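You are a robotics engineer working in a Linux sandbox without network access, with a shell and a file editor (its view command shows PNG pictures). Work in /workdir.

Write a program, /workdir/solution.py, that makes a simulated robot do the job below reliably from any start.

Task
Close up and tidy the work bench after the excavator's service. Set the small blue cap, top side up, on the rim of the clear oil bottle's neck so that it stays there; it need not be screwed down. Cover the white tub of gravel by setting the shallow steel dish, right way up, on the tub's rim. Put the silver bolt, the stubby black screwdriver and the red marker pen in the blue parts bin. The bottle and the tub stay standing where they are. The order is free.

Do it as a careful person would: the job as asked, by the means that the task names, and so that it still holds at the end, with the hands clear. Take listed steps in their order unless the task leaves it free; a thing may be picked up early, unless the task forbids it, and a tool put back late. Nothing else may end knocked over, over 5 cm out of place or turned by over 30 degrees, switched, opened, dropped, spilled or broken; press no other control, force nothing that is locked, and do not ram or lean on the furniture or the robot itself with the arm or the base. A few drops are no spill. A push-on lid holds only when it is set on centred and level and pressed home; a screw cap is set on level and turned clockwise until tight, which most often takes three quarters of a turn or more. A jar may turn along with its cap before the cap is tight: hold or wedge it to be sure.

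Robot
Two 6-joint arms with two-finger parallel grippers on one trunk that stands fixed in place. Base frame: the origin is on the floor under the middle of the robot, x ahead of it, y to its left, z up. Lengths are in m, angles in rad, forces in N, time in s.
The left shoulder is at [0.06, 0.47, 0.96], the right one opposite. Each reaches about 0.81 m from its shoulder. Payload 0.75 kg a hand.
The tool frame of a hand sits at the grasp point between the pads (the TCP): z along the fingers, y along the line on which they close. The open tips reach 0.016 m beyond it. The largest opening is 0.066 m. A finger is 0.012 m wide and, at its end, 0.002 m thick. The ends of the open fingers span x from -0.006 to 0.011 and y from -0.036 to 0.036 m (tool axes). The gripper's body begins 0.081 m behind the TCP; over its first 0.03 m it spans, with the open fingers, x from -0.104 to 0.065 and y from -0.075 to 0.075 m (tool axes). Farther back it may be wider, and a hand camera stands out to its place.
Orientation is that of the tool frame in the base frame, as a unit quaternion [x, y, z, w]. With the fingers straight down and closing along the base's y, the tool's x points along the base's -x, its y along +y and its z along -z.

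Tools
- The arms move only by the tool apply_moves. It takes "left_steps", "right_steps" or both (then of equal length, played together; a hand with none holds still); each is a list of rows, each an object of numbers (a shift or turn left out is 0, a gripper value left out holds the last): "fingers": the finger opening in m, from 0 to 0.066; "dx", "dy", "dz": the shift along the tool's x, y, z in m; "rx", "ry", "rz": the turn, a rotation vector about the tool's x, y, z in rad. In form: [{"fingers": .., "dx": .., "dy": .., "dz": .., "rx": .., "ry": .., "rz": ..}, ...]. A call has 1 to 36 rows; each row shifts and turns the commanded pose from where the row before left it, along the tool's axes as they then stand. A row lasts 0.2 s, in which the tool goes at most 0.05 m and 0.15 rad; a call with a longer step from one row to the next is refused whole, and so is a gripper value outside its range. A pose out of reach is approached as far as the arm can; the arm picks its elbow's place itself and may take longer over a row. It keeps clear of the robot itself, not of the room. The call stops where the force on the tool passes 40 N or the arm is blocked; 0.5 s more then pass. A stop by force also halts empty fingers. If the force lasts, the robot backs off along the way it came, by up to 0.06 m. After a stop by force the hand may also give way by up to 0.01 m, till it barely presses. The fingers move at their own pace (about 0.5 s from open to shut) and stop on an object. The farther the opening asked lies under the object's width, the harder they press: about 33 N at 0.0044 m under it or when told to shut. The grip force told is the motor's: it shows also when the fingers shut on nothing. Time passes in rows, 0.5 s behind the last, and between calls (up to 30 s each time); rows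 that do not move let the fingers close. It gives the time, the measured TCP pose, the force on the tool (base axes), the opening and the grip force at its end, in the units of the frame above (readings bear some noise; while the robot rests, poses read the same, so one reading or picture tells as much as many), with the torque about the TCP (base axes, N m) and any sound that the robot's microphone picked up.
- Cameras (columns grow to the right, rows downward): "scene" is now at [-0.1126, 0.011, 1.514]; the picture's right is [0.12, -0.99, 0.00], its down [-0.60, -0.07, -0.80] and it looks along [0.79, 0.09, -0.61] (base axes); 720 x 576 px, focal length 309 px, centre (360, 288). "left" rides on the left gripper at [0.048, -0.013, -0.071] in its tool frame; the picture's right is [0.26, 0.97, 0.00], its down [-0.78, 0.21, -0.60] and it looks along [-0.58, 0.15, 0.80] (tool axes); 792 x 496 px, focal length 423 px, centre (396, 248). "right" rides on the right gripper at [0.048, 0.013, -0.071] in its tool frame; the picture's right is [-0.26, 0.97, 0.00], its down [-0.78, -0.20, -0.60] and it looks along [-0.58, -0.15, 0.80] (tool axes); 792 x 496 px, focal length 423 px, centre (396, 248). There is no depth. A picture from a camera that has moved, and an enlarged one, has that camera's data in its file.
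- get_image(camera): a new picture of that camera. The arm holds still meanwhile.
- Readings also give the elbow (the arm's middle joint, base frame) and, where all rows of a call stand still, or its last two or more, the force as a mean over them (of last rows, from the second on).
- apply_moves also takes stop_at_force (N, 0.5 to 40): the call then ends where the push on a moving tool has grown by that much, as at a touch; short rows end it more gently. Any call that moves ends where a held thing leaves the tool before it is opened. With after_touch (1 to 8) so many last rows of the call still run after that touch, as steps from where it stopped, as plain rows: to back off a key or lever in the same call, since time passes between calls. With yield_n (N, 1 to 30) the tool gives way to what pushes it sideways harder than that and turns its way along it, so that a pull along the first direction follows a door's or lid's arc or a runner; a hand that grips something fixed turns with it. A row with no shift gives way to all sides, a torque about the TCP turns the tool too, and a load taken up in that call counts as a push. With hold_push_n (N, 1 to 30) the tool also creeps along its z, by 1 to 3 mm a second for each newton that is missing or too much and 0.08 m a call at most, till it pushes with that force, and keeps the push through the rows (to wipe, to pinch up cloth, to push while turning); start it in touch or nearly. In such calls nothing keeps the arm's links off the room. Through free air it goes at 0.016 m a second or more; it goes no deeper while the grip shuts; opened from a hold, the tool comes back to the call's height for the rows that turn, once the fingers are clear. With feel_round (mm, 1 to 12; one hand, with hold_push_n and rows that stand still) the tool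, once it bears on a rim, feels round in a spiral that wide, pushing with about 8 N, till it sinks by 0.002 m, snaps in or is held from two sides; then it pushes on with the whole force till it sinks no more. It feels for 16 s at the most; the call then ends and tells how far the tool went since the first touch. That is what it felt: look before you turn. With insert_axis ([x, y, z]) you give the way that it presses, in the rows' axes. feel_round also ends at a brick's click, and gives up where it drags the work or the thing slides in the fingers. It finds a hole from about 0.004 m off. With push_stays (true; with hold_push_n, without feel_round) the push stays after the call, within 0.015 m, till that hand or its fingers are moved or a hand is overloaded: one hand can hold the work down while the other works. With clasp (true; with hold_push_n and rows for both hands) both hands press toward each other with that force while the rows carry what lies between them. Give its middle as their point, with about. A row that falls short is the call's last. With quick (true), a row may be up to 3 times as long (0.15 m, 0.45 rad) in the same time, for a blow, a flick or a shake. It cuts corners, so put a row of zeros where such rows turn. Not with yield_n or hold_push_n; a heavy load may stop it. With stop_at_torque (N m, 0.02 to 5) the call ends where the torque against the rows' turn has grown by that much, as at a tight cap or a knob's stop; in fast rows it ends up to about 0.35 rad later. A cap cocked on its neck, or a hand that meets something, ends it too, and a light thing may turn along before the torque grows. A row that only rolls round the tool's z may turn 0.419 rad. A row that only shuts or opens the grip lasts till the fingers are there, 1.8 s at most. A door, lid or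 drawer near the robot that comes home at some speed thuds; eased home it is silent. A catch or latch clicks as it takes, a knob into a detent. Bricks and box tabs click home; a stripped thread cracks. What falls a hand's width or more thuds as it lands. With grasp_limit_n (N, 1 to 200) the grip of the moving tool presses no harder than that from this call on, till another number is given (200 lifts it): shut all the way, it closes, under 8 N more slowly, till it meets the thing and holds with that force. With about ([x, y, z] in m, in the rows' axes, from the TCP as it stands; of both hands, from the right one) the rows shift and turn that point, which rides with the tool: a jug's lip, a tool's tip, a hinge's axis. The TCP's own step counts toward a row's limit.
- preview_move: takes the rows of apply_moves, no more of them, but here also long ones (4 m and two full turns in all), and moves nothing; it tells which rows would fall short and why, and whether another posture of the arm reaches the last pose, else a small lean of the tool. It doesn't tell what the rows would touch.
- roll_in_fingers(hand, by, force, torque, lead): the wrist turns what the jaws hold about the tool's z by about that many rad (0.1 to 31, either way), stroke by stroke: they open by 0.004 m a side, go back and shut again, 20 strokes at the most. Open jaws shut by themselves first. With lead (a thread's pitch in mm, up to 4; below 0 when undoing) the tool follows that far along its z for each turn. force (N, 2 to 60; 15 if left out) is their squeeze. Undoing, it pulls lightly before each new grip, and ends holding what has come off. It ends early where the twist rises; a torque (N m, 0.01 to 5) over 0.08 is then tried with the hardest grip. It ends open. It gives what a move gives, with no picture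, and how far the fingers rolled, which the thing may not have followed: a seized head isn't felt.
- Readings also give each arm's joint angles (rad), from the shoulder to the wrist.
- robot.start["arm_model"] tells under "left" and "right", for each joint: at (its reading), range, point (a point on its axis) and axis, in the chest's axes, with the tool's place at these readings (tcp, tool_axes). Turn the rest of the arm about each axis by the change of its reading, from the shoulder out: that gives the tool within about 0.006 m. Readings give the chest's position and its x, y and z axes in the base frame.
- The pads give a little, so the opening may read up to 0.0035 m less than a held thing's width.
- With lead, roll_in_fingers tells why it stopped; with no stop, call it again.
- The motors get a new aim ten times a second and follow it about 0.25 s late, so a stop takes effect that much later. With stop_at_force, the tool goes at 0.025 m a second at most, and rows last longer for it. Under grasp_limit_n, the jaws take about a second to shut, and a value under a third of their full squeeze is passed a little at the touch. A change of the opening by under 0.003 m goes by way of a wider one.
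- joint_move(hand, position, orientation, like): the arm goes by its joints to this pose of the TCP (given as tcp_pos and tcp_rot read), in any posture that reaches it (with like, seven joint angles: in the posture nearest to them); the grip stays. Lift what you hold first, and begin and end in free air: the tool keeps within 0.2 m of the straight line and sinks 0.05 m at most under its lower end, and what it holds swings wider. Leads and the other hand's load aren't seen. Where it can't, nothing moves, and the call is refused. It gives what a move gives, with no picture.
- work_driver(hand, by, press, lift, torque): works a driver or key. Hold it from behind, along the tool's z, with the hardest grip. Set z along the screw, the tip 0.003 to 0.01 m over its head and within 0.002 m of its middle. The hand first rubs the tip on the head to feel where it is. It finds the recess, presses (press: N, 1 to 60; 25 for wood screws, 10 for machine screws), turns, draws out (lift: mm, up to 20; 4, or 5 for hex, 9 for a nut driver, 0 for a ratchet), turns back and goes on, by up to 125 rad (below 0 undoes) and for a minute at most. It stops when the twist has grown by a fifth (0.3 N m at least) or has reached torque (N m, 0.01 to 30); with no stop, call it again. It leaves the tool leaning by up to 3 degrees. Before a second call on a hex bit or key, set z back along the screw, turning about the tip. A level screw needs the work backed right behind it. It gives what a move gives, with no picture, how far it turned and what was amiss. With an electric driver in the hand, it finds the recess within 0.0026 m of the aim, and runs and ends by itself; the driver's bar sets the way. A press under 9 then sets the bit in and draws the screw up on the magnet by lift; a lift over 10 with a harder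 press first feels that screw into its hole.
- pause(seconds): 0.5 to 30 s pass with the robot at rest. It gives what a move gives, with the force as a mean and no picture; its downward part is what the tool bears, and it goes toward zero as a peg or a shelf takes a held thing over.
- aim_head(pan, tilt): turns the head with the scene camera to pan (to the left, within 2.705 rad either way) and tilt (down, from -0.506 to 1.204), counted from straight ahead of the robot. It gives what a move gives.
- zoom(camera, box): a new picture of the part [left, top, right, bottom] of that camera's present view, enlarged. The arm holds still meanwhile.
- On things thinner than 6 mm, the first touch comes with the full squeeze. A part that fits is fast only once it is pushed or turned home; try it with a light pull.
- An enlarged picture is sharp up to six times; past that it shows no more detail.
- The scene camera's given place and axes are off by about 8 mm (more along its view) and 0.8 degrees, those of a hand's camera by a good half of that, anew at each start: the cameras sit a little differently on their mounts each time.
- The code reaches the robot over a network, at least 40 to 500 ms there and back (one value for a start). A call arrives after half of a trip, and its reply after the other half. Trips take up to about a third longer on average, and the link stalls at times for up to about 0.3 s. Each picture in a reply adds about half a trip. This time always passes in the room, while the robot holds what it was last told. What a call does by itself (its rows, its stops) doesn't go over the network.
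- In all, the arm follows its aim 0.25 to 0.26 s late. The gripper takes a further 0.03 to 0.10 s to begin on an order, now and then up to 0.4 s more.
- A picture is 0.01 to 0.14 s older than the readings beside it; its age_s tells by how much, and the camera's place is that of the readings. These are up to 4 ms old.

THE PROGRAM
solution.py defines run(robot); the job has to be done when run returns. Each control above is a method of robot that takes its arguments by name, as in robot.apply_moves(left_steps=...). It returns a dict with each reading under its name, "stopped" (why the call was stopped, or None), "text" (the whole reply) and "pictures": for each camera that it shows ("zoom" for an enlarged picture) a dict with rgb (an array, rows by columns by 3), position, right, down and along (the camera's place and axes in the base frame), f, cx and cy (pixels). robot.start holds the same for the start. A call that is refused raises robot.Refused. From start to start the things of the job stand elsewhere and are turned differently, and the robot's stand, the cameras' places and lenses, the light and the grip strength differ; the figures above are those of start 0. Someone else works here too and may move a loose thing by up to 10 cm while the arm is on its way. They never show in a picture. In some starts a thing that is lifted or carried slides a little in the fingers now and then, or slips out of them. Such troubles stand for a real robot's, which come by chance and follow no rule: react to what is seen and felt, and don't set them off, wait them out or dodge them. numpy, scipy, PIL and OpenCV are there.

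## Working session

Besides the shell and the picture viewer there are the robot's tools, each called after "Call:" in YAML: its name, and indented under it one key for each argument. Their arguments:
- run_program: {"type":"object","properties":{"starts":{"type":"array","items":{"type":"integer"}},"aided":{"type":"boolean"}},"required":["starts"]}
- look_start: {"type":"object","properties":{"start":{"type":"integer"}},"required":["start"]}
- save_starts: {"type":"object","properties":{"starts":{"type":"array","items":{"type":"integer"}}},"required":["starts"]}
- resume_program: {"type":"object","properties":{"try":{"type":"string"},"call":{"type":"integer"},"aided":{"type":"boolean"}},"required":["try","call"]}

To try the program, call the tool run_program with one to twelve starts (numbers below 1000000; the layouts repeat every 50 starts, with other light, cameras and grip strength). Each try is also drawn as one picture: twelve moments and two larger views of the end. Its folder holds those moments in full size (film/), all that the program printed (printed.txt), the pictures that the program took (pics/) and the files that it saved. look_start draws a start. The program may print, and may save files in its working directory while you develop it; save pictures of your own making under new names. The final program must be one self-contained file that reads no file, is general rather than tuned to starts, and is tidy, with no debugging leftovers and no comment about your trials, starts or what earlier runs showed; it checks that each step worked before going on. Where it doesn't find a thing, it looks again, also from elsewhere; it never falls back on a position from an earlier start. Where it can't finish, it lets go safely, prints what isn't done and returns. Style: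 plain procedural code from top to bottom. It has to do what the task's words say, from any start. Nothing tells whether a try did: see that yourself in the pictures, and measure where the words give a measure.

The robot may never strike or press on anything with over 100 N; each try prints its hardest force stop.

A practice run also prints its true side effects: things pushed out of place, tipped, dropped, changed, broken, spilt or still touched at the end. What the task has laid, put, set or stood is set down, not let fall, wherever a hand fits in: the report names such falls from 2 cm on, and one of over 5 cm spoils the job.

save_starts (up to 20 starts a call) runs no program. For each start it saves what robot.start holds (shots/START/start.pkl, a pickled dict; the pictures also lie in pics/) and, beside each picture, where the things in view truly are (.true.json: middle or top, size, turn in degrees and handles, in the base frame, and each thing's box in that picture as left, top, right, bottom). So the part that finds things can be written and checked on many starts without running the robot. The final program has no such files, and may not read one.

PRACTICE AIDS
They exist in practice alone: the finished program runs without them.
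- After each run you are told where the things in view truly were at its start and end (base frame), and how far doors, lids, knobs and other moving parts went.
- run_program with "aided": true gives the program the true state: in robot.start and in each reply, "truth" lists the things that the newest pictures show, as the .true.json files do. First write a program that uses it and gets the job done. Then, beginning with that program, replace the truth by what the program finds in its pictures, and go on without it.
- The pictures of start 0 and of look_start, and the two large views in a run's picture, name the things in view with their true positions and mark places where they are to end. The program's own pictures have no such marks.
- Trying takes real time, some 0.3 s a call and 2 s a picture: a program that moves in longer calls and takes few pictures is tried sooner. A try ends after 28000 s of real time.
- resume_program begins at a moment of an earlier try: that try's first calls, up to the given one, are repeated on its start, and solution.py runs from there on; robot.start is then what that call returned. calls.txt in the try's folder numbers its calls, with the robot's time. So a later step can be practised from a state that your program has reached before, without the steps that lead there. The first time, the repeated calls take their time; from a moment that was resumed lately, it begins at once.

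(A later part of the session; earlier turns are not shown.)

Call:
run_program:
  starts: [13,29,32,33,35,36,37,38,39,15]
  aided: true

```text
start 13: the program ran to its end; ended at 463 s after 297 calls; force stops 0; side effects: none; picture: runs/018_start13/film.png
truly, at the start (base frame, m): lid middle [0.49, -0.4, 0.908], turned -90.0 degrees; bottle of hydraulic oil middle [0.517, -0.156, 0.994], turned -40.0 degrees; steel parts dish middle [0.59, 0.053, 0.921], turned -89.0 degrees; tub of model gravel middle [0.358, -0.128, 0.943], turned 129.0 degrees; marker pen middle [0.521, 0.376, 0.909], turned 21.0 degrees; parts bin middle [0.525, 0.235, 0.962], turned -87.0 degrees; stubby screwdriver middle [0.432, 0.066, 0.916], turned -2.0 degrees; bolt middle [0.341, 0.103, 0.909], turned 98.0 degrees; kitchen scale tare button middle [0.584, 0.455, 0.919], slid to -0.0 (shut 0.0, open 0.002); left bench drawer middle [0.468, 0.315, 0.789], slid to 0.0 (shut 0.0, open 0.34); kitchen scale middle [0.67, 0.51, 0.909], turned -90.0 degrees
truly, at the end (base frame, m): lid middle [0.518, -0.156, 1.086], turned -66.0 degrees; bottle of hydraulic oil middle [0.518, -0.156, 0.994], turned -40.0 degrees; steel parts dish middle [0.358, -0.129, 0.996], turned -140.0 degrees; tub of model gravel middle [0.358, -0.128, 0.943], turned 129.0 degrees; marker pen middle [0.476, 0.231, 0.913], turned 131.0 degrees; parts bin middle [0.521, 0.236, 0.962], turned -87.0 degrees; stubby screwdriver middle [0.501, 0.231, 0.925], turned -87.0 degrees; bolt middle [0.552, 0.209, 0.913], turned -91.0 degrees
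truly, parts that move: kitchen scale tare button slides from 0 (shut) to 2 (open) mm: -0 at the start, -0 to -0 on the way, -0 at the end; left bench drawer slides from 0 (shut) to 340 (open) mm: 0 at the start, 0 to 0 on the way, 0 at the end; charger start key slides from 0 (shut) to 2 (open) mm: -0 at the start, -0 to -0 on the way, -0 at the end; right bench drawer slides from 0 (shut) to 340 (open) mm: 0 at the start, 0 to 0 on the way, 0 at the end; oil flow dial turns from -120 (shut) to 120 (open) degrees: 0 at the start, 0 to 0 on the way, 0 at the end; transmitter power switch slides from -12 (shut) to 0 (open) mm: -0 at the start, -0 to -0 on the way, -0 at the end; right stick turns from 0 (shut) to 25 (open) degrees: 0 at the start, 0 to 0 on the way, 0 at the end; right stick sideways turns from 0 (shut) to 25 (open) degrees: -0 at the start, -0 to -0 on the way, -0 at the end
Starting over: the bolt is not where it was.
All done.

start 29: the program ran to its end; ended at 583 s after 326 calls; force stops 0; side effects: none; picture: runs/018_start29/film.png
truly, at the start (base frame, m): lid middle [0.54, -0.4, 0.908], turned -90.0 degrees; bottle of hydraulic oil middle [0.447, -0.356, 0.994], turned 113.0 degrees; steel parts dish middle [0.62, 0.06, 0.921], turned -90.0 degrees; tub of model gravel middle [0.594, -0.213, 0.943], turned 115.0 degrees; marker pen middle [0.456, 0.46, 0.909], turned -67.0 degrees; parts bin middle [0.604, 0.263, 0.962], turned -100.0 degrees; stubby screwdriver middle [0.385, 0.152, 0.916], turned 178.0 degrees; bolt middle [0.412, 0.014, 0.909], turned 59.0 degrees; kitchen scale tare button middle [0.634, 0.455, 0.919], slid to -0.0 (shut 0.0, open 0.002)
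truly, at the end (base frame, m): lid middle [0.448, -0.356, 1.086], turned -170.0 degrees; bottle of hydraulic oil middle [0.448, -0.356, 0.994], turned 113.0 degrees; steel parts dish middle [0.593, -0.213, 0.996], turned -114.0 degrees; tub of model gravel middle [0.594, -0.213, 0.943], turned 115.0 degrees; marker pen middle [0.619, 0.258, 0.912], turned -63.0 degrees; parts bin middle [0.603, 0.265, 0.962], turned -100.0 degrees; stubby screwdriver middle [0.654, 0.251, 0.921], turned -94.0 degrees
truly, parts that move: kitchen scale tare button slides from 0 (shut) to 2 (open) mm: -0 at the start, -0 to -0 on the way, -0 at the end; left bench drawer slides from 0 (shut) to 340 (open) mm: 0 at the start, 0 to 0 on the way, 0 at the end; charger start key slides from 0 (shut) to 2 (open) mm: -0 at the start, -0 to -0 on the way, -0 at the end; right bench drawer slides from 0 (shut) to 340 (open) mm: 0 at the start, 0 to 0 on the way, 0 at the end; oil flow dial turns from -120 (shut) to 120 (open) degrees: 0 at the start, 0 to 0 on the way, 0 at the end; transmitter power switch slides from -12 (shut) to 0 (open) mm: -0 at the start, -0 to -0 on the way, -0 at the end; right stick sideways turns from 0 (shut) to 25 (open) degrees: -0 at the start, -0 to -0 on the way, -0 at the end; left stick turns from 0 (shut) to 25 (open) degrees: 0 at the start, 0 to 0 on the way, 0 at the end
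All done.

start 32: the program ran to its end; ended at 582 s after 384 calls; force stops 0; side effects: none; picture: runs/018_start32/film.png
truly, at the start (base frame, m): lid middle [0.59, -0.4, 0.908], turned -90.0 degrees; bottle of hydraulic oil middle [0.489, -0.346, 0.994], turned 156.0 degrees; steel parts dish middle [0.68, 0.07, 0.921], turned 76.0 degrees; tub of model gravel middle [0.542, -0.146, 0.943], turned -1.0 degrees; marker pen middle [0.52, 0.47, 0.909], turned -16.0 degrees; parts bin middle [0.521, 0.301, 0.962], turned 69.0 degrees; stubby screwdriver middle [0.426, 0.097, 0.916], turned -101.0 degrees; bolt middle [0.482, -0.013, 0.909], turned 43.0 degrees
truly, at the end (base frame, m): lid middle [0.489, -0.345, 1.086], turned -166.0 degrees; bottle of hydraulic oil middle [0.489, -0.345, 0.994], turned 157.0 degrees; steel parts dish middle [0.543, -0.146, 0.996], turned 77.0 degrees; tub of model gravel middle [0.542, -0.146, 0.943], turned -1.0 degrees; parts bin middle [0.521, 0.301, 0.962], turned 69.0 degrees; stubby screwdriver middle [0.556, 0.289, 0.92], turned -114.0 degrees
truly, parts that move: kitchen scale tare button slides from 0 (shut) to 2 (open) mm: -0 at the start, -0 to -0 on the way, -0 at the end; left bench drawer slides from 0 (shut) to 340 (open) mm: 0 at the start, 0 to 0 on the way, 0 at the end; charger start key slides from 0 (shut) to 2 (open) mm: -0 at the start, -0 to -0 on the way, -0 at the end; right bench drawer slides from 0 (shut) to 340 (open) mm: 0 at the start, 0 to 0 on the way, 0 at the end; oil flow dial turns from -120 (shut) to 120 (open) degrees: 0 at the start, 0 to 0 on the way, 0 at the end; transmitter power switch slides from -12 (shut) to 0 (open) mm: -0 at the start, -0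 to -0 on the way, -0 at the end; right stick sideways turns from 0 (shut) to 25 (open) degrees: -0 at the start, -0 to -0 on the way, -0 at the end; right stick turns from 0 (shut) to 25 (open) degrees: 0 at the start, 0 to 0 on the way, 0 at the end
Starting over: something holds the left arm up.
Starting over: something holds the left arm up.
All done.

start 33: the program ran to its end; ended at 503 s after 312 calls; force stops 2, the hardest at 40 N; side effects: none; picture: runs/018_start33/film.png
truly, at the start (base frame, m): lid middle [0.54, -0.4, 0.908], turned -90.0 degrees; bottle of hydraulic oil middle [0.495, -0.218, 0.994], turned 172.0 degrees; steel parts dish middle [0.62, 0.06, 0.921], turned -90.0 degrees; tub of model gravel middle [0.54, -0.1, 0.943], turned -90.0 degrees; marker pen middle [0.489, 0.442, 0.909], turned -124.0 degrees; parts bin middle [0.624, 0.252, 0.962], turned 91.0 degrees; stubby screwdriver middle [0.482, 0.1, 0.916], turned -112.0 degrees; bolt middle [0.438, -0.067, 0.909], turned -136.0 degrees; kitchen scale tare button middle [0.634, 0.455, 0.919], slid to -0.0 (shut 0.0, open 0.002)
truly, at the end (base frame, m): lid middle [0.497, -0.221, 1.086], turned -69.0 degrees; bottle of hydraulic oil middle [0.497, -0.221, 0.994], turned 172.0 degrees; steel parts dish middle [0.538, -0.095, 0.996], turned -141.0 degrees; tub of model gravel middle [0.54, -0.1, 0.943], turned -90.0 degrees; parts bin middle [0.624, 0.252, 0.962], turned 91.0 degrees; stubby screwdriver middle [0.663, 0.258, 0.925], turned -102.0 degrees
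truly, parts that move: kitchen scale tare button slides from 0 (shut) to 2 (open) mm: -0 at the start, -0 to -0 on the way, -0 at the end; left bench drawer slides from 0 (shut) to 340 (open) mm: 0 at the start, 0 to 0 on the way, 0 at the end; charger start key slides from 0 (shut) to 2 (open) mm: -0 at the start, -0 to -0 on the way, -0 at the end; right bench drawer slides from 0 (shut) to 340 (open) mm: 0 at the start, 0 to 0 on the way, 0 at the end; oil flow dial turns from -120 (shut) to 120 (open) degrees: 0 at the start, 0 to 0 on the way, 0 at the end; transmitter power switch slides from -12 (shut) to 0 (open) mm: -0 at the start, -0 to -0 on the way, -0 at the end; right stick sideways turns from 0 (shut) to 25 (open) degrees: -0 at the start, -0 to -0 on the way, -0 at the end; right stick turns from 0 (shut) to 25 (open) degrees: 0 at the start, 0 to 0 on the way, 0 at the end
All done.

start 35: the program ran to its end; ended at 523 s after 296 calls; force stops 0; side effects: none; picture: runs/018_start35/film.png
truly, at the start (base frame, m): lid middle [0.49, -0.45, 0.908], turned -90.0 degrees; bottle of hydraulic oil middle [0.56, -0.308, 0.994], turned 166.0 degrees; steel parts dish middle [0.57, 0.01, 0.921], turned -90.0 degrees; tub of model gravel middle [0.535, -0.163, 0.943], turned -160.0 degrees; marker pen middle [0.51, 0.412, 0.909], turned 105.0 degrees; parts bin middle [0.425, 0.254, 0.962], turned 91.0 degrees; stubby screwdriver middle [0.424, 0.047, 0.916], turned 119.0 degrees; bolt middle [0.338, -0.07, 0.909], turned -30.0 degrees; kitchen scale tare button middle [0.584, 0.405, 0.919], slid to -0.0 (shut 0.0, open 0.002); right bench drawer middle [0.468, -0.32, 0.789], slid to 0.0 (shut 0.0, open 0.34); kitchen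 scale middle [0.67, 0.46, 0.909], turned -90.0 degrees
truly, at the end (base frame, m): lid middle [0.561, -0.307, 1.086], turned -82.0 degrees; bottle of hydraulic oil middle [0.561, -0.307, 0.994], turned 166.0 degrees; steel parts dish middle [0.535, -0.165, 0.996], turned -85.0 degrees; tub of model gravel middle [0.535, -0.163, 0.943], turned -160.0 degrees; marker pen middle [0.48, 0.257, 0.913], turned 60.0 degrees; parts bin middle [0.425, 0.254, 0.962], turned 91.0 degrees; stubby screwdriver middle [0.408, 0.252, 0.92], turned 83.0 degrees; bolt middle [0.459, 0.283, 0.913], turned 65.0 degrees; kitchen scale tare button middle [0.584, 0.405, 0.919], slid to -0.0 (shut 0.0, open 0.002)
truly, parts that move: kitchen scale tare button slides from 0 (shut) to 2 (open) mm: -0 at the start, -0 to -0 on the way, -0 at the end; right bench drawer slides from 0 (shut) to 340 (open) mm: 0 at the start, 0 to 0 on the way, 0 at the end; left bench drawer slides from 0 (shut) to 340 (open) mm: 0 at the start, 0 to 0 on the way, 0 at the end; charger start key slides from 0 (shut) to 2 (open) mm: -0 at the start, -0 to -0 on the way, -0 at the end; oil flow dial turns from -120 (shut) to 120 (open) degrees: 0 at the start, 0 to 0 on the way, 0 at the end; transmitter power switch slides from -12 (shut) to 0 (open) mm: -0 at the start, -0 to -0 on the way, -0 at the end; right stick sideways turns from 0 (shut) to 25 (open) degrees: -0 at the start, -0 to -0 on the way, -0 at the end; right stick turns from 0 (shut) to 25 (open) degrees: 0 at the start, 0 to 0 on the way, 0 at the end
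All done.

start 36: the program ran to its end; ended at 833 s after 424 calls; force stops 0; side effects: none; picture: runs/018_start36/film.png
truly, at the start (base frame, m): lid middle [0.59, -0.4, 0.908], turned -90.0 degrees; bottle of hydraulic oil middle [0.511, -0.216, 0.994], turned 168.0 degrees; steel parts dish middle [0.67, 0.06, 0.921], turned -90.0 degrees; tub of model gravel middle [0.487, -0.08, 0.943], turned -155.0 degrees; marker pen middle [0.569, 0.519, 0.909], turned 171.0 degrees; parts bin middle [0.639, 0.315, 0.962], turned 89.0 degrees; stubby screwdriver middle [0.427, 0.151, 0.916], turned -118.0 degrees; bolt middle [0.511, 0.101, 0.909], turned -52.0 degrees
truly, at the end (base frame, m): lid middle [0.511, -0.216, 1.086], turned -71.0 degrees; bottle of hydraulic oil middle [0.511, -0.216, 0.994], turned 168.0 degrees; steel parts dish middle [0.486, -0.08, 0.996], turned -107.0 degrees; tub of model gravel middle [0.488, -0.081, 0.943], turned -155.0 degrees; marker pen middle [0.644, 0.32, 0.914], turned 128.0 degrees; parts bin middle [0.643, 0.316, 0.962], turned 89.0 degrees; stubby screwdriver middle [0.674, 0.328, 0.925], turned -107.0 degrees; bolt middle [0.668, 0.338, 0.935], turned 44.0 degrees
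truly, parts that move: kitchen scale tare button slides from 0 (shut) to 2 (open) mm: -0 at the start, -0 to -0 on the way, -0 at the end; left bench drawer slides from 0 (shut) to 340 (open) mm: 0 at the start, 0 to 0 on the way, 0 at the end; charger start key slides from 0 (shut) to 2 (open) mm: -0 at the start, -0 to -0 on the way, -0 at the end; right bench drawer slides from 0 (shut) to 340 (open) mm: 0 at the start, 0 to 0 on the way, 0 at the end; oil flow dial turns from -120 (shut) to 120 (open) degrees: 0 at the start, 0 to 0 on the way, 0 at the end; transmitter power switch slides from -12 (shut) to 0 (open) mm: -0 at the start, -0 to -0 on the way, -0 at the end; right stick sideways turns from 0 (shut) to 25 (open) degrees: -0 at the start, -0 to -0 on the way, -0 at the end; right stick turns from 0 (shut) to 25 (open) degrees: 0 at the start, 0 to 0 on the way, 0 at the end
Starting over: the marker is not where it was.
Left for later: the bolt is nowhere to be seen.
Left for later: the bolt is nowhere to be seen.
Left for later: the bolt is nowhere to be seen.
Not done: the bolt is not at the bin.

start 37: the program ran to its end; ended at 430 s after 287 calls; force stops 0; side effects: none; picture: runs/018_start37/film.png
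truly, at the start (base frame, m): lid middle [0.54, -0.5, 0.908], turned -90.0 degrees; bottle of hydraulic oil middle [0.459, -0.496, 0.994], turned 58.0 degrees; steel parts dish middle [0.62, -0.04, 0.921], turned -90.0 degrees; tub of model gravel middle [0.41, -0.221, 0.943], turned -119.0 degrees; marker pen middle [0.495, 0.35, 0.909], turned 20.0 degrees; parts bin middle [0.517, 0.215, 0.962], turned 96.0 degrees; stubby screwdriver middle [0.506, -0.04, 0.916], turned 88.0 degrees; bolt middle [0.48, 0.034, 0.909], turned 176.0 degrees; kitchen scale tare button middle [0.634, 0.355, 0.919], slid to -0.0 (shut 0.0, open 0.002); right bench drawer middle [0.518, -0.37, 0.789], slid to 0.0 (shut 0.0, open 0.34)
truly, at the end (base frame, m): lid middle [0.459, -0.496, 1.086], turned 23.0 degrees; bottle of hydraulic oil middle [0.459, -0.496, 0.994], turned 58.0 degrees; steel parts dish middle [0.409, -0.224, 0.996], turned 174.0 degrees; tub of model gravel middle [0.41, -0.221, 0.943], turned -119.0 degrees; marker pen middle [0.495, 0.209, 0.913], turned -46.0 degrees; parts bin middle [0.517, 0.215, 0.962], turned 96.0 degrees; stubby screwdriver middle [0.565, 0.224, 0.92], turned 125.0 degrees; bolt middle [0.515, 0.246, 0.913], turned -105.0 degrees; kitchen scale tare button middle [0.634, 0.355, 0.919], slid to -0.0 (shut 0.0, open 0.002)
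truly, parts that move: kitchen scale tare button slides from 0 (shut) to 2 (open) mm: -0 at the start, -0 to -0 on the way, -0 at the end; right bench drawer slides from 0 (shut) to 340 (open) mm: 0 at the start, 0 to 0 on the way, 0 at the end; left bench drawer slides from 0 (shut) to 340 (open) mm: 0 at the start, 0 to 0 on the way, 0 at the end; charger start key slides from 0 (shut) to 2 (open) mm: -0 at the start, -0 to -0 on the way, -0 at the end; oil flow dial turns from -120 (shut) to 120 (open) degrees: 0 at the start, 0 to 0 on the way, 0 at the end; right stick sideways turns from 0 (shut) to 25 (open) degrees: -0 at the start, -0 to -0 on the way, -0 at the end; left stick sideways turns from 0 (shut) to 25 (open) degrees: -0 at the start, -0 to -0 on the way, -0 at the end
All done.

start 38: the program ran to its end; ended at 527 s after 396 calls; force stops 1, the hardest at 40 N; side effects: none; picture: runs/018_start38/film.png
truly, at the start (base frame, m): lid middle [0.59, -0.35, 0.908], turned -90.0 degrees; bottle of hydraulic oil middle [0.676, -0.28, 0.994], turned -9.0 degrees; steel parts dish middle [0.67, 0.11, 0.921], turned -90.0 degrees; tub of model gravel middle [0.497, -0.117, 0.943], turned -102.0 degrees; marker pen middle [0.539, 0.505, 0.909], turned -5.0 degrees; parts bin middle [0.674, 0.333, 0.962], turned 112.0 degrees; stubby screwdriver middle [0.45, 0.284, 0.916], turned -64.0 degrees; bolt middle [0.52, 0.082, 0.909], turned 21.0 degrees
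truly, at the end (base frame, m): lid middle [0.677, -0.279, 1.086], turned -164.0 degrees; bottle of hydraulic oil middle [0.677, -0.279, 0.994], turned -9.0 degrees; steel parts dish middle [0.492, -0.114, 0.996], turned -147.0 degrees; tub of model gravel middle [0.497, -0.117, 0.943], turned -102.0 degrees; marker pen middle [0.705, 0.352, 0.912], turned -30.0 degrees; parts bin middle [0.674, 0.333, 0.962], turned 112.0 degrees; stubby screwdriver middle [0.705, 0.328, 0.926], turned 114.0 degrees
truly, parts that move: kitchen scale tare button slides from 0 (shut) to 2 (open) mm: -0 at the start, -0 to -0 on the way, -0 at the end; left bench drawer slides from 0 (shut) to 340 (open) mm: 0 at the start, 0 to 0 on the way, 0 at the end; charger start key slides from 0 (shut) to 2 (open) mm: -0 at the start, -0 to -0 on the way, -0 at the end; right bench drawer slides from 0 (shut) to 340 (open) mm: 0 at the start, 0 to 0 on the way, 0 at the end; oil flow dial turns from -120 (shut) to 120 (open) degrees: 0 at the start, 0 to 0 on the way, 0 at the end; transmitter power switch slides from -12 (shut) to 0 (open) mm: -0 at the start, -0 to -0 on the way, -0 at the end; right stick sideways turns from 0 (shut) to 25 (open) degrees: -0 at the start, -0 to -0 on the way, -0 at the end; right stick turns from 0 (shut) to 25 (open) degrees: 0 at the start, 0 to 0 on the way, 0 at the end
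All done.

start 39: the program ran to its end; ended at 562 s after 370 calls; force stops 0; side effects: none; picture: runs/018_start39/film.png
truly, at the start (base frame, m): lid middle [0.54, -0.4, 0.908], turned -90.0 degrees; bottle of hydraulic oil middle [0.441, -0.349, 0.994], turned -110.0 degrees; steel parts dish middle [0.62, 0.06, 0.921], turned -90.0 degrees; tub of model gravel middle [0.444, -0.093, 0.943], turned -161.0 degrees; marker pen middle [0.503, 0.444, 0.909], turned -47.0 degrees; parts bin middle [0.467, 0.277, 0.962], turned 81.0 degrees; stubby screwdriver middle [0.404, 0.104, 0.916], turned -172.0 degrees; bolt middle [0.505, 0.034, 0.909], turned 117.0 degrees; kitchen scale tare button middle [0.634, 0.455, 0.919], slid to -0.0 (shut 0.0, open 0.002)
truly, at the end (base frame, m): lid middle [0.441, -0.349, 1.086], turned -168.0 degrees; bottle of hydraulic oil middle [0.441, -0.349, 0.994], turned -110.0 degrees; steel parts dish middle [0.441, -0.086, 0.996], turned -139.0 degrees; tub of model gravel middle [0.444, -0.093, 0.943], turned -160.0 degrees; marker pen middle [0.506, 0.274, 0.913], turned -64.0 degrees; parts bin middle [0.467, 0.277, 0.962], turned 81.0 degrees; stubby screwdriver middle [0.457, 0.276, 0.92], turned 75.0 degrees; kitchen scale tare button middle [0.634, 0.455, 0.919], slid to -0.0 (shut 0.0, open 0.002)
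truly, parts that move: kitchen scale tare button slides from 0 (shut) to 2 (open) mm: -0 at the start, -0 to -0 on the way, -0 at the end; left bench drawer slides from 0 (shut) to 340 (open) mm: 0 at the start, 0 to 0 on the way, 0 at the end; charger start key slides from 0 (shut) to 2 (open) mm: -0 at the start, -0 to -0 on the way, -0 at the end; right bench drawer slides from 0 (shut) to 340 (open) mm: 0 at the start, 0 to 0 on the way, 0 at the end; oil flow dial turns from -120 (shut) to 120 (open) degrees: 0 at the start, 0 to 0 on the way, 0 at the end; transmitter power switch slides from -12 (shut) to 0 (open) mm: -0 at the start, -0 to -0 on the way, -0 at the end; right stick turns from 0 (shut) to 25 (open) degrees: 0 at the start, 0 to 0 on the way, 0 at the end; right stick sideways turns from 0 (shut) to 25 (open) degrees: -0 at the start, -0 to -0 on the way, -0 at the end
Starting over: the bolt is not where it was.
Trying again: the cap does not come to rest where it should.
All done.

start 15: the program ran to its end; ended at 437 s after 286 calls; force stops 0; side effects: none; picture: runs/018_start15/film.png
truly, at the start (base frame, m): lid middle [0.59, -0.45, 0.908], turned -90.0 degrees; bottle of hydraulic oil middle [0.456, -0.356, 0.994], turned -79.0 degrees; steel parts dish middle [0.675, -0.1, 0.921], turned -175.0 degrees; tub of model gravel middle [0.478, -0.145, 0.943], turned -25.0 degrees; marker pen middle [0.547, 0.461, 0.909], turned -117.0 degrees; parts bin middle [0.541, 0.222, 0.962], turned 179.0 degrees; stubby screwdriver middle [0.465, 0.052, 0.916], turned -1.0 degrees; bolt middle [0.475, -0.038, 0.909], turned 8.0 degrees
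truly, at the end (base frame, m): lid middle [0.456, -0.356, 1.086], turned -76.0 degrees; bottle of hydraulic oil middle [0.456, -0.356, 0.994], turned -79.0 degrees; steel parts dish middle [0.477, -0.146, 0.996], turned -120.0 degrees; tub of model gravel middle [0.478, -0.145, 0.943], turned -25.0 degrees; marker pen middle [0.535, 0.191, 0.913], turned -141.0 degrees; parts bin middle [0.541, 0.222, 0.962], turned 179.0 degrees; stubby screwdriver middle [0.535, 0.246, 0.92], turned -169.0 degrees; bolt middle [0.568, 0.147, 0.913], turned -30.0 degrees
truly, parts that move: kitchen scale tare button slides from 0 (shut) to 2 (open) mm: -0 at the start, -0 to -0 on the way, -0 at the end; left bench drawer slides from 0 (shut) to 340 (open) mm: 0 at the start, 0 to 0 on the way, 0 at the end; charger start key slides from 0 (shut) to 2 (open) mm: -0 at the start, -0 to -0 on the way, -0 at the end; right bench drawer slides from 0 (shut) to 340 (open) mm: 0 at the start, 0 to 0 on the way, 0 at the end; right stick sideways turns from 0 (shut) to 25 (open) degrees: -0 at the start, -0 to -0 on the way, -0 at the end
All done.
```

```bash
cd /workdir && ls && wc -l parts/*.py && cat dev/notes.sh && cat dev/build.sh && dev/notes.sh 018 | head -120
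```

```text
__pycache__
dev
parts
pics
runs
shots
solution.py
start0
view
   19 parts/p0_head.py
  313 parts/p1_arm.py
  252 parts/p2_cam.py
   92 parts/p3_shape.py
  232 parts/p4_find.py
  154 parts/p4_track.py
  354 parts/p5_plan.py
  341 parts/p6_job.py
 1757 total
#!/bin/bash
# noteworthy lines of runs
for d in runs/$1*; do echo "== $d"; grep -E "!!|Trying|Starting|Left for|Stopped|Not done|miss [0-9]|GONE|NOT FOUND|Traceback|Error|^PLAN.* (bench|[1-9][0-9]+\.[0-9] \[)|load .* False| gap 0.000" $(ls $d/trace.txt $d/printed.txt 2>/dev/null | tail -1) | grep -v "^ *[0-9]* find [a-z]* 0 " | sed -E 's/ T\[.*//; s/\(the readings.*//' | cut -c1-${2:-130}; done
#!/bin/bash
# usage: build.sh [dev files appended]
cd /workdir; cat parts/p*.py "$@" > solution.py; python3 -m py_compile solution.py && wc -l solution.py
== runs/018_start13
   139 expect bolt left sc 0.09 sh 1.00 GONE err [ 0.4 61.9 -2.5] yaw -5 tilt 0/0
Starting over: the bolt is not where it was.
   215 miss 12
   237 miss 17
   238 miss 16
   239 miss 15
== runs/018_start15
    42 find cap 1 None NOT FOUND
== runs/018_start29
    41 find cap 1 None NOT FOUND
PLAN 178 dish left bench 9.7 [ 0.19  0.69  0.54 -0.94  0.    0.46 -0.06 -0.27  0.    0.    0.   -2.54]
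   211 miss 13
   212 miss 12
== runs/018_start32
    42 find marker 1 None NOT FOUND
    42 find cap 1 None NOT FOUND
PLAN 192 dish left bench 16.9 [ 0.68 -0.24  0.81 -0.85  0.    0.5   0.02 -0.64  0.    0.    0.   -1.92]
PLAN 192 dish left bench 16.9 [ 0.68 -0.24  0.81 -0.85  0.    0.5   0.02 -0.64  0.    0.    0.   -1.92]
   !! call 194 None ['left hand out of reach, approached as far as the arm can: row 6 (row 6: joint 5 at its end (1 is at the shou
   !! call 195 None ['left hand out of reach, approached as far as the arm can: row 1 (row 1: joint 5 at its end (1 is at the shou
   !! call 196 None ['left hand out of reach, approached as far as the arm can: row 1 (row 1: joint 5 at its end (1 is at the shou
   !! call 197 None ['left hand out of reach, approached as far as the arm can: row 1 (row 1: joint 5 at its end (1 is at the shou
Starting over: something holds the left arm up.
PLAN 207 dish left bench 22.4 [ 0.57  0.37 -0.81  0.54  0.    0.5   0.02  0.52  0.    0.    0.    3.14]
PLAN 207 dish left bench 22.4 [ 0.57  0.37 -0.81  0.54  0.    0.5   0.02  0.52  0.    0.    0.    3.14]
   !! call 208 None ['left hand out of reach, approached as far as the arm can: row 6 (row 6: joint 5 at its end (1 is at the shou
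   !! call 209 None ['left hand out of reach, approached as far as the arm can: row 1 (row 1: joint 5 at its end (1 is at the shou
   !! call 210 None ['left hand out of reach, approached as far as the arm can: row 1 (row 1: joint 5 at its end (1 is at the shou
   !! call 211 None ['left hand out of reach, approached as far as the arm can: row 1 (row 1: joint 5 at its end (1 is at the shou
Starting over: something holds the left arm up.
PLAN 221 dish left bench 25.0 [ 0.69 -0.13  0.81 -0.93  0.    0.5   0.03  0.2   0.    0.    0.   -2.59]
PLAN 286 dish left bench 25.3 [ 0.64  0.48 -0.81  0.48  0.    0.5   0.03  0.67  0.    0.    0.    3.13]
   334 miss 13
== runs/018_start33
PLAN 133 bolt right bench 12.8 [ 0.49  0.33 -0.58 -0.33  0.    0.43  0.07 -2.53  0.    0.    0.    0.  ]
PLAN 133 bolt right bench 12.2 [-0.1   0.61 -0.56  0.35  0.    0.44  0.02 -2.94  0.    0.    0.    0.  ]
PLAN 216 dish left tub 14.3 [ 0.18  0.23  0.83 -0.3   0.    0.    0.   -0.82  0.    0.    0.    0.  ]
PLAN 216 dish left tub 14.3 [ 0.18  0.23  0.83 -0.3   0.    0.    0.   -0.82  0.    0.    0.    0.  ]
   238 load dish False sc 0.57 sh 0.44 err [ 7.1 -6.  -3.6] yaw 0 tilt 4/5 gap 0.0035 [-39.1  55.3  43.6]
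   !! call 240 stopped in row 2 (left hand): the force on the tool passed its limit at 40 N 
   !! call 242 stopped in row 4 (left hand): the force on the tool passed its limit at 40 N 
== runs/018_start35
    42 find marker 1 None NOT FOUND
   176 miss 12
   205 load dish False sc 0.83 sh 0.16 err [6.4 2.2 5.6] yaw 0 tilt 3/9 gap 0.0049 [-23.3  56.   46.2]
   208 load dish False sc 0.79 sh 0.16 err [5.8 3.  6.1] yaw 0 tilt 6/10 gap 0.0049 [-23.3  56.   46.2]
== runs/018_start36
    45 expect marker left sc 0.11 sh 0.88 GONE err [ 24.7 -69.9   0. ] yaw 23 tilt 0/18
Starting over: the marker is not where it was.
   184 miss 14
   188 find bolt 1 left NOT FOUND
   197 find bolt 1 None NOT FOUND
   199 find bolt 1 left NOT FOUND
   224 find bolt 10 left NOT FOUND
Left for later: the bolt is nowhere to be seen.
   232 find bolt 1 None NOT FOUND
   234 miss 18
   251 load dish False sc 0.62 sh 0.19 err [ 3.7 -3.1 -1.6] yaw 0 tilt 3/9 gap 0.0046 [-26.3 -56.9  40.4]
   254 load dish False sc 0.59 sh 0.18 err [ 3.3 -3.2 -1. ] yaw 0 tilt 4/11 gap 0.0046 [-26.3 -56.9  40.4]
   267 miss 14
   268 miss 19
   269 miss 12
   282 find bolt 1 None NOT FOUND
   354 find bolt 1 None NOT FOUND
   356 find bolt 1 left NOT FOUND
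   381 find bolt 10 left NOT FOUND
Left for later: the bolt is nowhere to be seen.
   389 find bolt 1 None NOT FOUND
   392 find bolt 1 left NOT FOUND
   416 find bolt 10 left NOT FOUND
Left for later: the bolt is nowhere to be seen.
   424 find bolt 1 None NOT FOUND
Not done: the bolt is not at the bin.
== runs/018_start37
   205 miss 13
== runs/018_start38
   178 miss 16
   !! call 230 stopped in row 3 (left hand): the force on the tool passed its limit at 40 N 
== runs/018_start39
    41 find marker 1 None NOT FOUND
    41 find cap 1 None NOT FOUND
   135 expect bolt left sc 0.09 sh 1.00 GONE err [ -7.6 -64.3  -2.5] yaw -0 tilt 0/0
Starting over: the bolt is not where it was.
   214 load dish False sc 0.59 sh 0.45 err [ 2.2 -8.  -4.7] yaw 0 tilt 4/4 gap 0.003 [-27.1  58.2  51.3]
Trying again: the cap does not come to rest where it should.
```

```bash
cd /workdir && cat parts/p0_head.py parts/p1_arm.py
```

```text
"""Close up and tidy the work bench: cap on the bottle, dish on the tub, small parts in the bin."""
import itertools
from types import SimpleNamespace

import cv2
import numpy as np
from scipy.ndimage import gaussian_filter1d
from scipy.optimize import least_squares, minimize
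from scipy.spatial.transform import Rotation

HANDS = ("left", "right")
BENCH_Z = 0.9
UP = np.array([0.0, 0.0, 1.0])


class Trouble(Exception):
    """A step that did not work and has to be tried anew."""


# ---------------------------------------------------------------- geometry

def turn(axis, angle):
    """Rotation matrices about the x, y or z axis (0, 1 or 2)."""
    c, s = np.cos(angle), np.sin(angle)
    i, j = (axis + 1) % 3, (axis + 2) % 3
    m = np.zeros(np.shape(c) + (3, 3))
    m[..., axis, axis] = 1
    m[..., i, i], m[..., i, j], m[..., j, i], m[..., j, j] = c, -s, s, c
    return m


def rotation(vector):
    return Rotation.from_rotvec(vector).as_matrix()


def rotation_vector(matrix):
    return Rotation.from_matrix(matrix).as_rotvec()


def frame(position, axes):
    """Poses as 4 x 4 matrices."""
    position, axes = np.asarray(position, float), np.asarray(axes, float)
    pose = np.zeros(np.broadcast_shapes(position.shape[:-1], axes.shape[:-2]) + (4, 4))
    pose[..., :3, :3], pose[..., :3, 3], pose[..., 3, 3] = axes, position, 1
    return pose


def shifted(pose, offset):
    return frame(pose[..., :3, 3] + offset, pose[..., :3, :3])


def carry(pose, points):
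    """Points given in a pose's axes, in the base frame."""
    return points @ np.swapaxes(pose[..., :3, :3], -1, -2) + pose[..., None, :3, 3]


def length(vectors):
    return np.linalg.norm(vectors, axis=-1)


def unit(vectors):
    return vectors / np.maximum(length(vectors), 1e-9)[..., None]


def excess(value):
    return np.maximum(value, 0)


def heading(angle):
    return np.stack([np.cos(angle), np.sin(angle), np.zeros(np.shape(angle))], -1)


def grid(*values):
    """All combinations of the values, one flat array for each argument."""
    return [a.ravel() for a in np.meshgrid(*values, indexing="ij")]


def block(xs, ys, zs):
    """Points that fill a box; each argument is from, to and count."""
    return np.stack(grid(*(np.linspace(*span) for span in (xs, ys, zs))), -1)


# ---------------------------------------------------------------- the arms

SHOULDER = {"left": np.array([0.06, 0.47, 0.96]), "right": np.array([0.06, -0.47, 0.96])}
UPPER_ARM, FOREARM, WRIST = np.array([0.06, 0.0, 0.3]), 0.3, 0.2
JOINT_LOW = np.array([-1.5, -1.2, 0.5, -1.9, 0.25, -2.95])
JOINT_HIGH = np.array([1.5, 1.12, 2.5, 1.9, 2.15, 2.95])
# With the elbow straighter than this, the joints' friction alone can read as enough force for a stop.
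STRETCHED = 1.0
OPEN, EMPTY, STILL = 0.066, 0.0012, {"dx": 0.0}


def link_frames(hand, q):
    """Poses of upper arm, forearm, wrist housing and tool."""
    q = np.asarray(q)
    upper = turn(2, q[..., 0]) @ turn(1, q[..., 1])
    elbow = SHOULDER[hand] + upper @ UPPER_ARM
    fore = upper @ turn(1, q[..., 2] - np.pi / 2)
    wrist = elbow + fore[..., 0] * FOREARM
    housing = fore @ turn(0, q[..., 3])
    tool = housing @ turn(1, q[..., 4]) @ turn(0, q[..., 5]) @ turn(1, np.pi / 2)
    return (frame(SHOULDER[hand], upper), frame(elbow, fore), frame(wrist, housing),
            frame(wrist + tool[..., 2] * WRIST, tool))


def tool_at(hand, q):
    return link_frames(hand, q)[3]


def solve_joints(hand, pose):
    """Joint angles for tool poses, elbow up."""
    axes = pose[..., :3, :3]
    wrist = pose[..., :3, 3] - axes[..., 2] * WRIST - SHOULDER[hand]
    upper, bend = length(UPPER_ARM), np.arctan2(UPPER_ARM[0], UPPER_ARM[2])
    cosine = (length(wrist) ** 2 - upper ** 2 - FOREARM ** 2) / (2 * upper * FOREARM)
    elbow = np.arccos(np.clip(cosine, -1, 1))
    rise = (np.arctan2(wrist[..., 2], length(wrist[..., :2]))
            + np.arctan2(FOREARM * np.sin(elbow), upper + FOREARM * np.cos(elbow)))
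    waist = np.arctan2(wrist[..., 1], wrist[..., 0])
    fore = turn(2, waist) @ turn(1, elbow - rise)
    m = np.swapaxes(fore, -1, -2) @ axes @ turn(1, -np.pi / 2)
    return np.stack([waist, np.pi / 2 - bend - rise, elbow + bend,
                     np.arctan2(m[..., 1, 0], -m[..., 2, 0]),
                     np.arccos(np.clip(m[..., 0, 0], -1, 1)),
                     np.arctan2(m[..., 0, 1], m[..., 0, 2])], -1)


def joints_for(hand, pose):
    """Joint angles for tool poses; NaN where the arm does not get there."""
    q = solve_joints(hand, pose)
    return np.where(((q > JOINT_LOW) & (q < JOINT_HIGH)).all(-1)[..., None], q, np.nan)


def bearing(hand, point):
    """Direction of a point as seen from the shoulder."""
    away = np.asarray(point)[..., :2] - SHOULDER[hand][:2]
    return np.arctan2(away[..., 1], away[..., 0])


def pointing(direction, lean, roll):
    """Tool axes: fingers down, leaning out toward a direction, rolled about themselves."""
    return turn(2, direction) @ turn(1, np.pi - lean) @ turn(2, roll)


def arm_errors(hand, calibration):
    """How an arm's foot is displaced, and how far its joints lie from their readings."""
    numbers = calibration[ARM_PART[hand]]
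    tilt = rotation(numbers[15:18])
    return frame(SHOULDER[hand] + numbers[12:15] - tilt @ SHOULDER[hand], tilt), numbers[:6]


def tool_for_reading(hand, reading, calibration):
    foot, offsets = arm_errors(hand, calibration)
    return foot @ tool_at(hand, reading + offsets)


def reading_for(S, hand, q):
    foot, offsets = arm_errors(hand, S.calibration)
    return solve_joints(hand, np.linalg.inv(foot) @ tool_at(hand, q)) - offsets


def read_joints(S, hand):
    axes = Rotation.from_quat(S.reply[hand + "_tcp_rot"]).as_matrix()
    return solve_joints(hand, frame(S.reply[hand + "_tcp_pos"], axes))


def true_tool(S, hand):
    return tool_for_reading(hand, read_joints(S, hand), S.calibration)


def true_joints(S, hand):
    """The posture in which a faultless arm would hold its tool as this one does."""
    return solve_joints(hand, true_tool(S, hand))


def finger_gap(S, hand):
    return S.reply[hand + "_finger_gap"]


def trailing(hand, q):
    """Reading minus aim of each joint after a move up and after a move down its scale."""
    reach = [(pose[:3, 3] - SHOULDER[hand]) @ heading(q[0]) for pose in link_frames(hand, q)]
    shoulder = max(np.dot(reach, [0, 0.047, 0.052, 0.026]), 0.009)
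    return (-np.array([0.003, 0.002, 0.010, 0.003, 0.003, 0.003]),
            np.array([0.003, shoulder, 0.008, 0.003, 0.007, 0.003]))


def tool_rows(hand, aims, pace):
    """Rows of apply_moves that take the tool through these joint angles."""
    aims = np.array(aims)
    poses = tool_at(hand, aims)
    steps = np.linalg.inv(poses[:-1]) @ poses[1:]
    effort = np.maximum(length(steps[:, :3, 3]) / 0.044, length(rotation_vector(steps[:, :3, :3])) / 0.13)
    effort = np.r_[0, np.cumsum(effort / pace + 1e-6)]
    marks = np.linspace(0, effort[-1], int(effort[-1]) + 2)
    poses = tool_at(hand, np.stack([np.interp(marks, effort, joint) for joint in aims.T], -1))
    steps = np.linalg.inv(poses[:-1]) @ poses[1:]
    rows = np.c_[steps[:, :3, 3], rotation_vector(steps[:, :3, :3])]
    return [dict(zip(("dx", "dy", "dz", "rx", "ry", "rz"), map(float, row))) for row in rows]


def play(S, hand, rows):
    """Play some rows; gives the reason if they were stopped."""
    for first in range(0, len(rows), 36):
        try:
            S.reply = S.robot.apply_moves(**{hand + "_steps": rows[first:first + 36]})
        except S.robot.Refused as refusal:
            raise Trouble(f"a move of the {hand} arm was refused: {refusal}") from refusal
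        if S.reply["stopped"]:
            S.lag[hand] = np.mean(trailing(hand, read_joints(S, hand)), 0)
            break
    return S.reply["stopped"]


def send(S, hand, rows):
    """Move an arm; tells whether it went all the way. Only a stretched arm may be stopped without a fault."""
    stopped = play(S, hand, rows)
    if stopped and ("force" not in stopped or read_joints(S, hand)[2] > STRETCHED):
        raise Trouble(f"the {hand} arm was {stopped}")
    return not stopped


def follow(S, hand, q, pace):
    """Move to true joint angles, aiming ahead by what each joint will trail."""
    here, q = read_joints(S, hand), reading_for(S, hand, q)
    lag = np.where(np.abs(q - here) < 0.002, S.lag[hand], np.where(q > here, *trailing(hand, q)))
    shares = np.linspace(0, 1, int(np.abs(q - here).max() / 0.05) + 2)[1:, None]
    aims = np.r_[[here - S.lag[hand]], here + shares * (q - here) - lag]
    if send(S, hand, tool_rows(hand, aims, pace) + [STILL]):
        here = read_joints(S, hand)
        S.lag[hand] = np.clip(here - aims[-1], *trailing(hand, here))


def nudge(S, hand, change):
    """Change the joints' aims a little, as they stand."""
    aim = read_joints(S, hand) - S.lag[hand]
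    if send(S, hand, tool_rows(hand, [aim, aim + change], 0.1) + [STILL]):
        S.lag[hand] = read_joints(S, hand) - aim - change


def miss(S, hand, q):
    """Distance of the fingertips and the gripper's body from where these joints put them."""
    points = np.array([[0, 0, 0.01], [0.03, 0, 0], [0, 0.03, -0.03]])
    return length(carry(true_tool(S, hand), points) - carry(tool_at(hand, q), points)).max()


def raised(q, angle):
    """Postures with the shoulder lifted."""
    return q - np.multiply.outer(angle, [0, 1, 0, 0, 0, 0])


def at_height(hand, q, height):
    """Postures whose shoulder is turned till the tool stands at a height."""
    for _ in range(3):
        tool = tool_at(hand, q)[..., :3, 3]
        q = raised(q, (height - tool[..., 2]) / length(tool[..., :2] - SHOULDER[hand][:2]))
    return q


def move_to(S, hand, q, pace, tolerance=0.02):
    """Go to a posture and make sure that the arm has got there."""
    for allowed in (0.004, tolerance, tolerance + 0.008, tolerance + 0.008):
        if miss(S, hand, q) > allowed:
            follow(S, hand, q, pace)
    if miss(S, hand, q) > tolerance + 0.008:
        raise Trouble(f"something holds the {hand} arm up")


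def take_aim(S, hand, target, point, tolerance):
    """Turn the light wrist till lowering the shoulder alone will bring a point of the tool to its place."""
    def error(q):
        return (carry(tool_at(hand, at_height(hand, q, target[2, 3])), point[None]) - carry(target, point[None]))[..., 0, :2]

    for _ in range(5):
        q = true_joints(S, hand)
        if length(error(q)) < tolerance:
            break
        slopes = (error(q + 0.001 * np.eye(6)[3:5]) - error(q)) / 0.001
        q[3:5] -= np.linalg.solve(slopes @ slopes.T + 0.03 ** 2 * np.eye(2), slopes @ error(q))
        follow(S, hand, q, pace=0.5)


def lower(S, hand, height, press):
    """Lower the tool by the shoulder alone, to a height or till it bears on something; gives how far it stays above."""
    # A shoulder that last moved up does not follow till its aim has come through the slack of its friction.
    if S.lag[hand][1] > 0.025:
        nudge(S, hand, -raised(np.zeros(6), S.lag[hand][1] - 0.018))
    tool = true_tool(S, hand)[:3, 3]
    slack = excess(S.lag[hand][1] + 0.005) * length((tool - SHOULDER[hand])[:2])
    above, lost = tool[2] - height, -slack
    while above > 0.0007 and lost < press:
        q, step = true_joints(S, hand), np.clip(0.5 * above, 0.002, 0.006)
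        nudge(S, hand, at_height(hand, q, height + above - step) - q)
        before, above = above, true_tool(S, hand)[2, 3] - height
        lost = max(lost + step - (before - above), -slack if height + above > tool[2] - 0.003 else 0)
    return above


def descend(S, hand, target, height, point):
    """Line up over a pose of the tool, and come down toward it by the shoulder alone."""
    move_to(S, hand, at_height(hand, solve_joints(hand, target), true_tool(S, hand)[2, 3]), 0.4, 0.01)
    take_aim(S, hand, target, point, 0.002)
    move_to(S, hand, at_height(hand, true_joints(S, hand), target[2, 3] + height), 0.4, 0.012)


def hover(S, hand, target, point):
    """Come to rest just above a pose of the tool, on the way down to it."""
    descend(S, hand, target, 0.02, point)
    lower(S, hand, target[2, 3] + 0.008, 0.012)
    take_aim(S, hand, target, point, 0.0012)


def lifted(hand, q, height):
    """A posture with the tool higher: straight up, or by the shoulder where that would stretch the arm."""
    pose = shifted(tool_at(hand, q), height * UP)
    straight = joints_for(hand, pose)
    return straight if straight[2] > STRETCHED else at_height(hand, q, pose[2, 3])


def lift(S, hand, height):
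    move_to(S, hand, lifted(hand, true_joints(S, hand), height), 0.4, 0.015)


def set_fingers(S, hand, opening):
    """Open or shut the fingers; a stop halts them, and then the order is given again."""
    for _ in range(6):
        if abs(finger_gap(S, hand) - opening) < 0.002 or not play(S, hand, [{"fingers": float(opening)}, STILL, STILL]):
            return
    raise Trouble(f"the {hand} fingers do not move")
```

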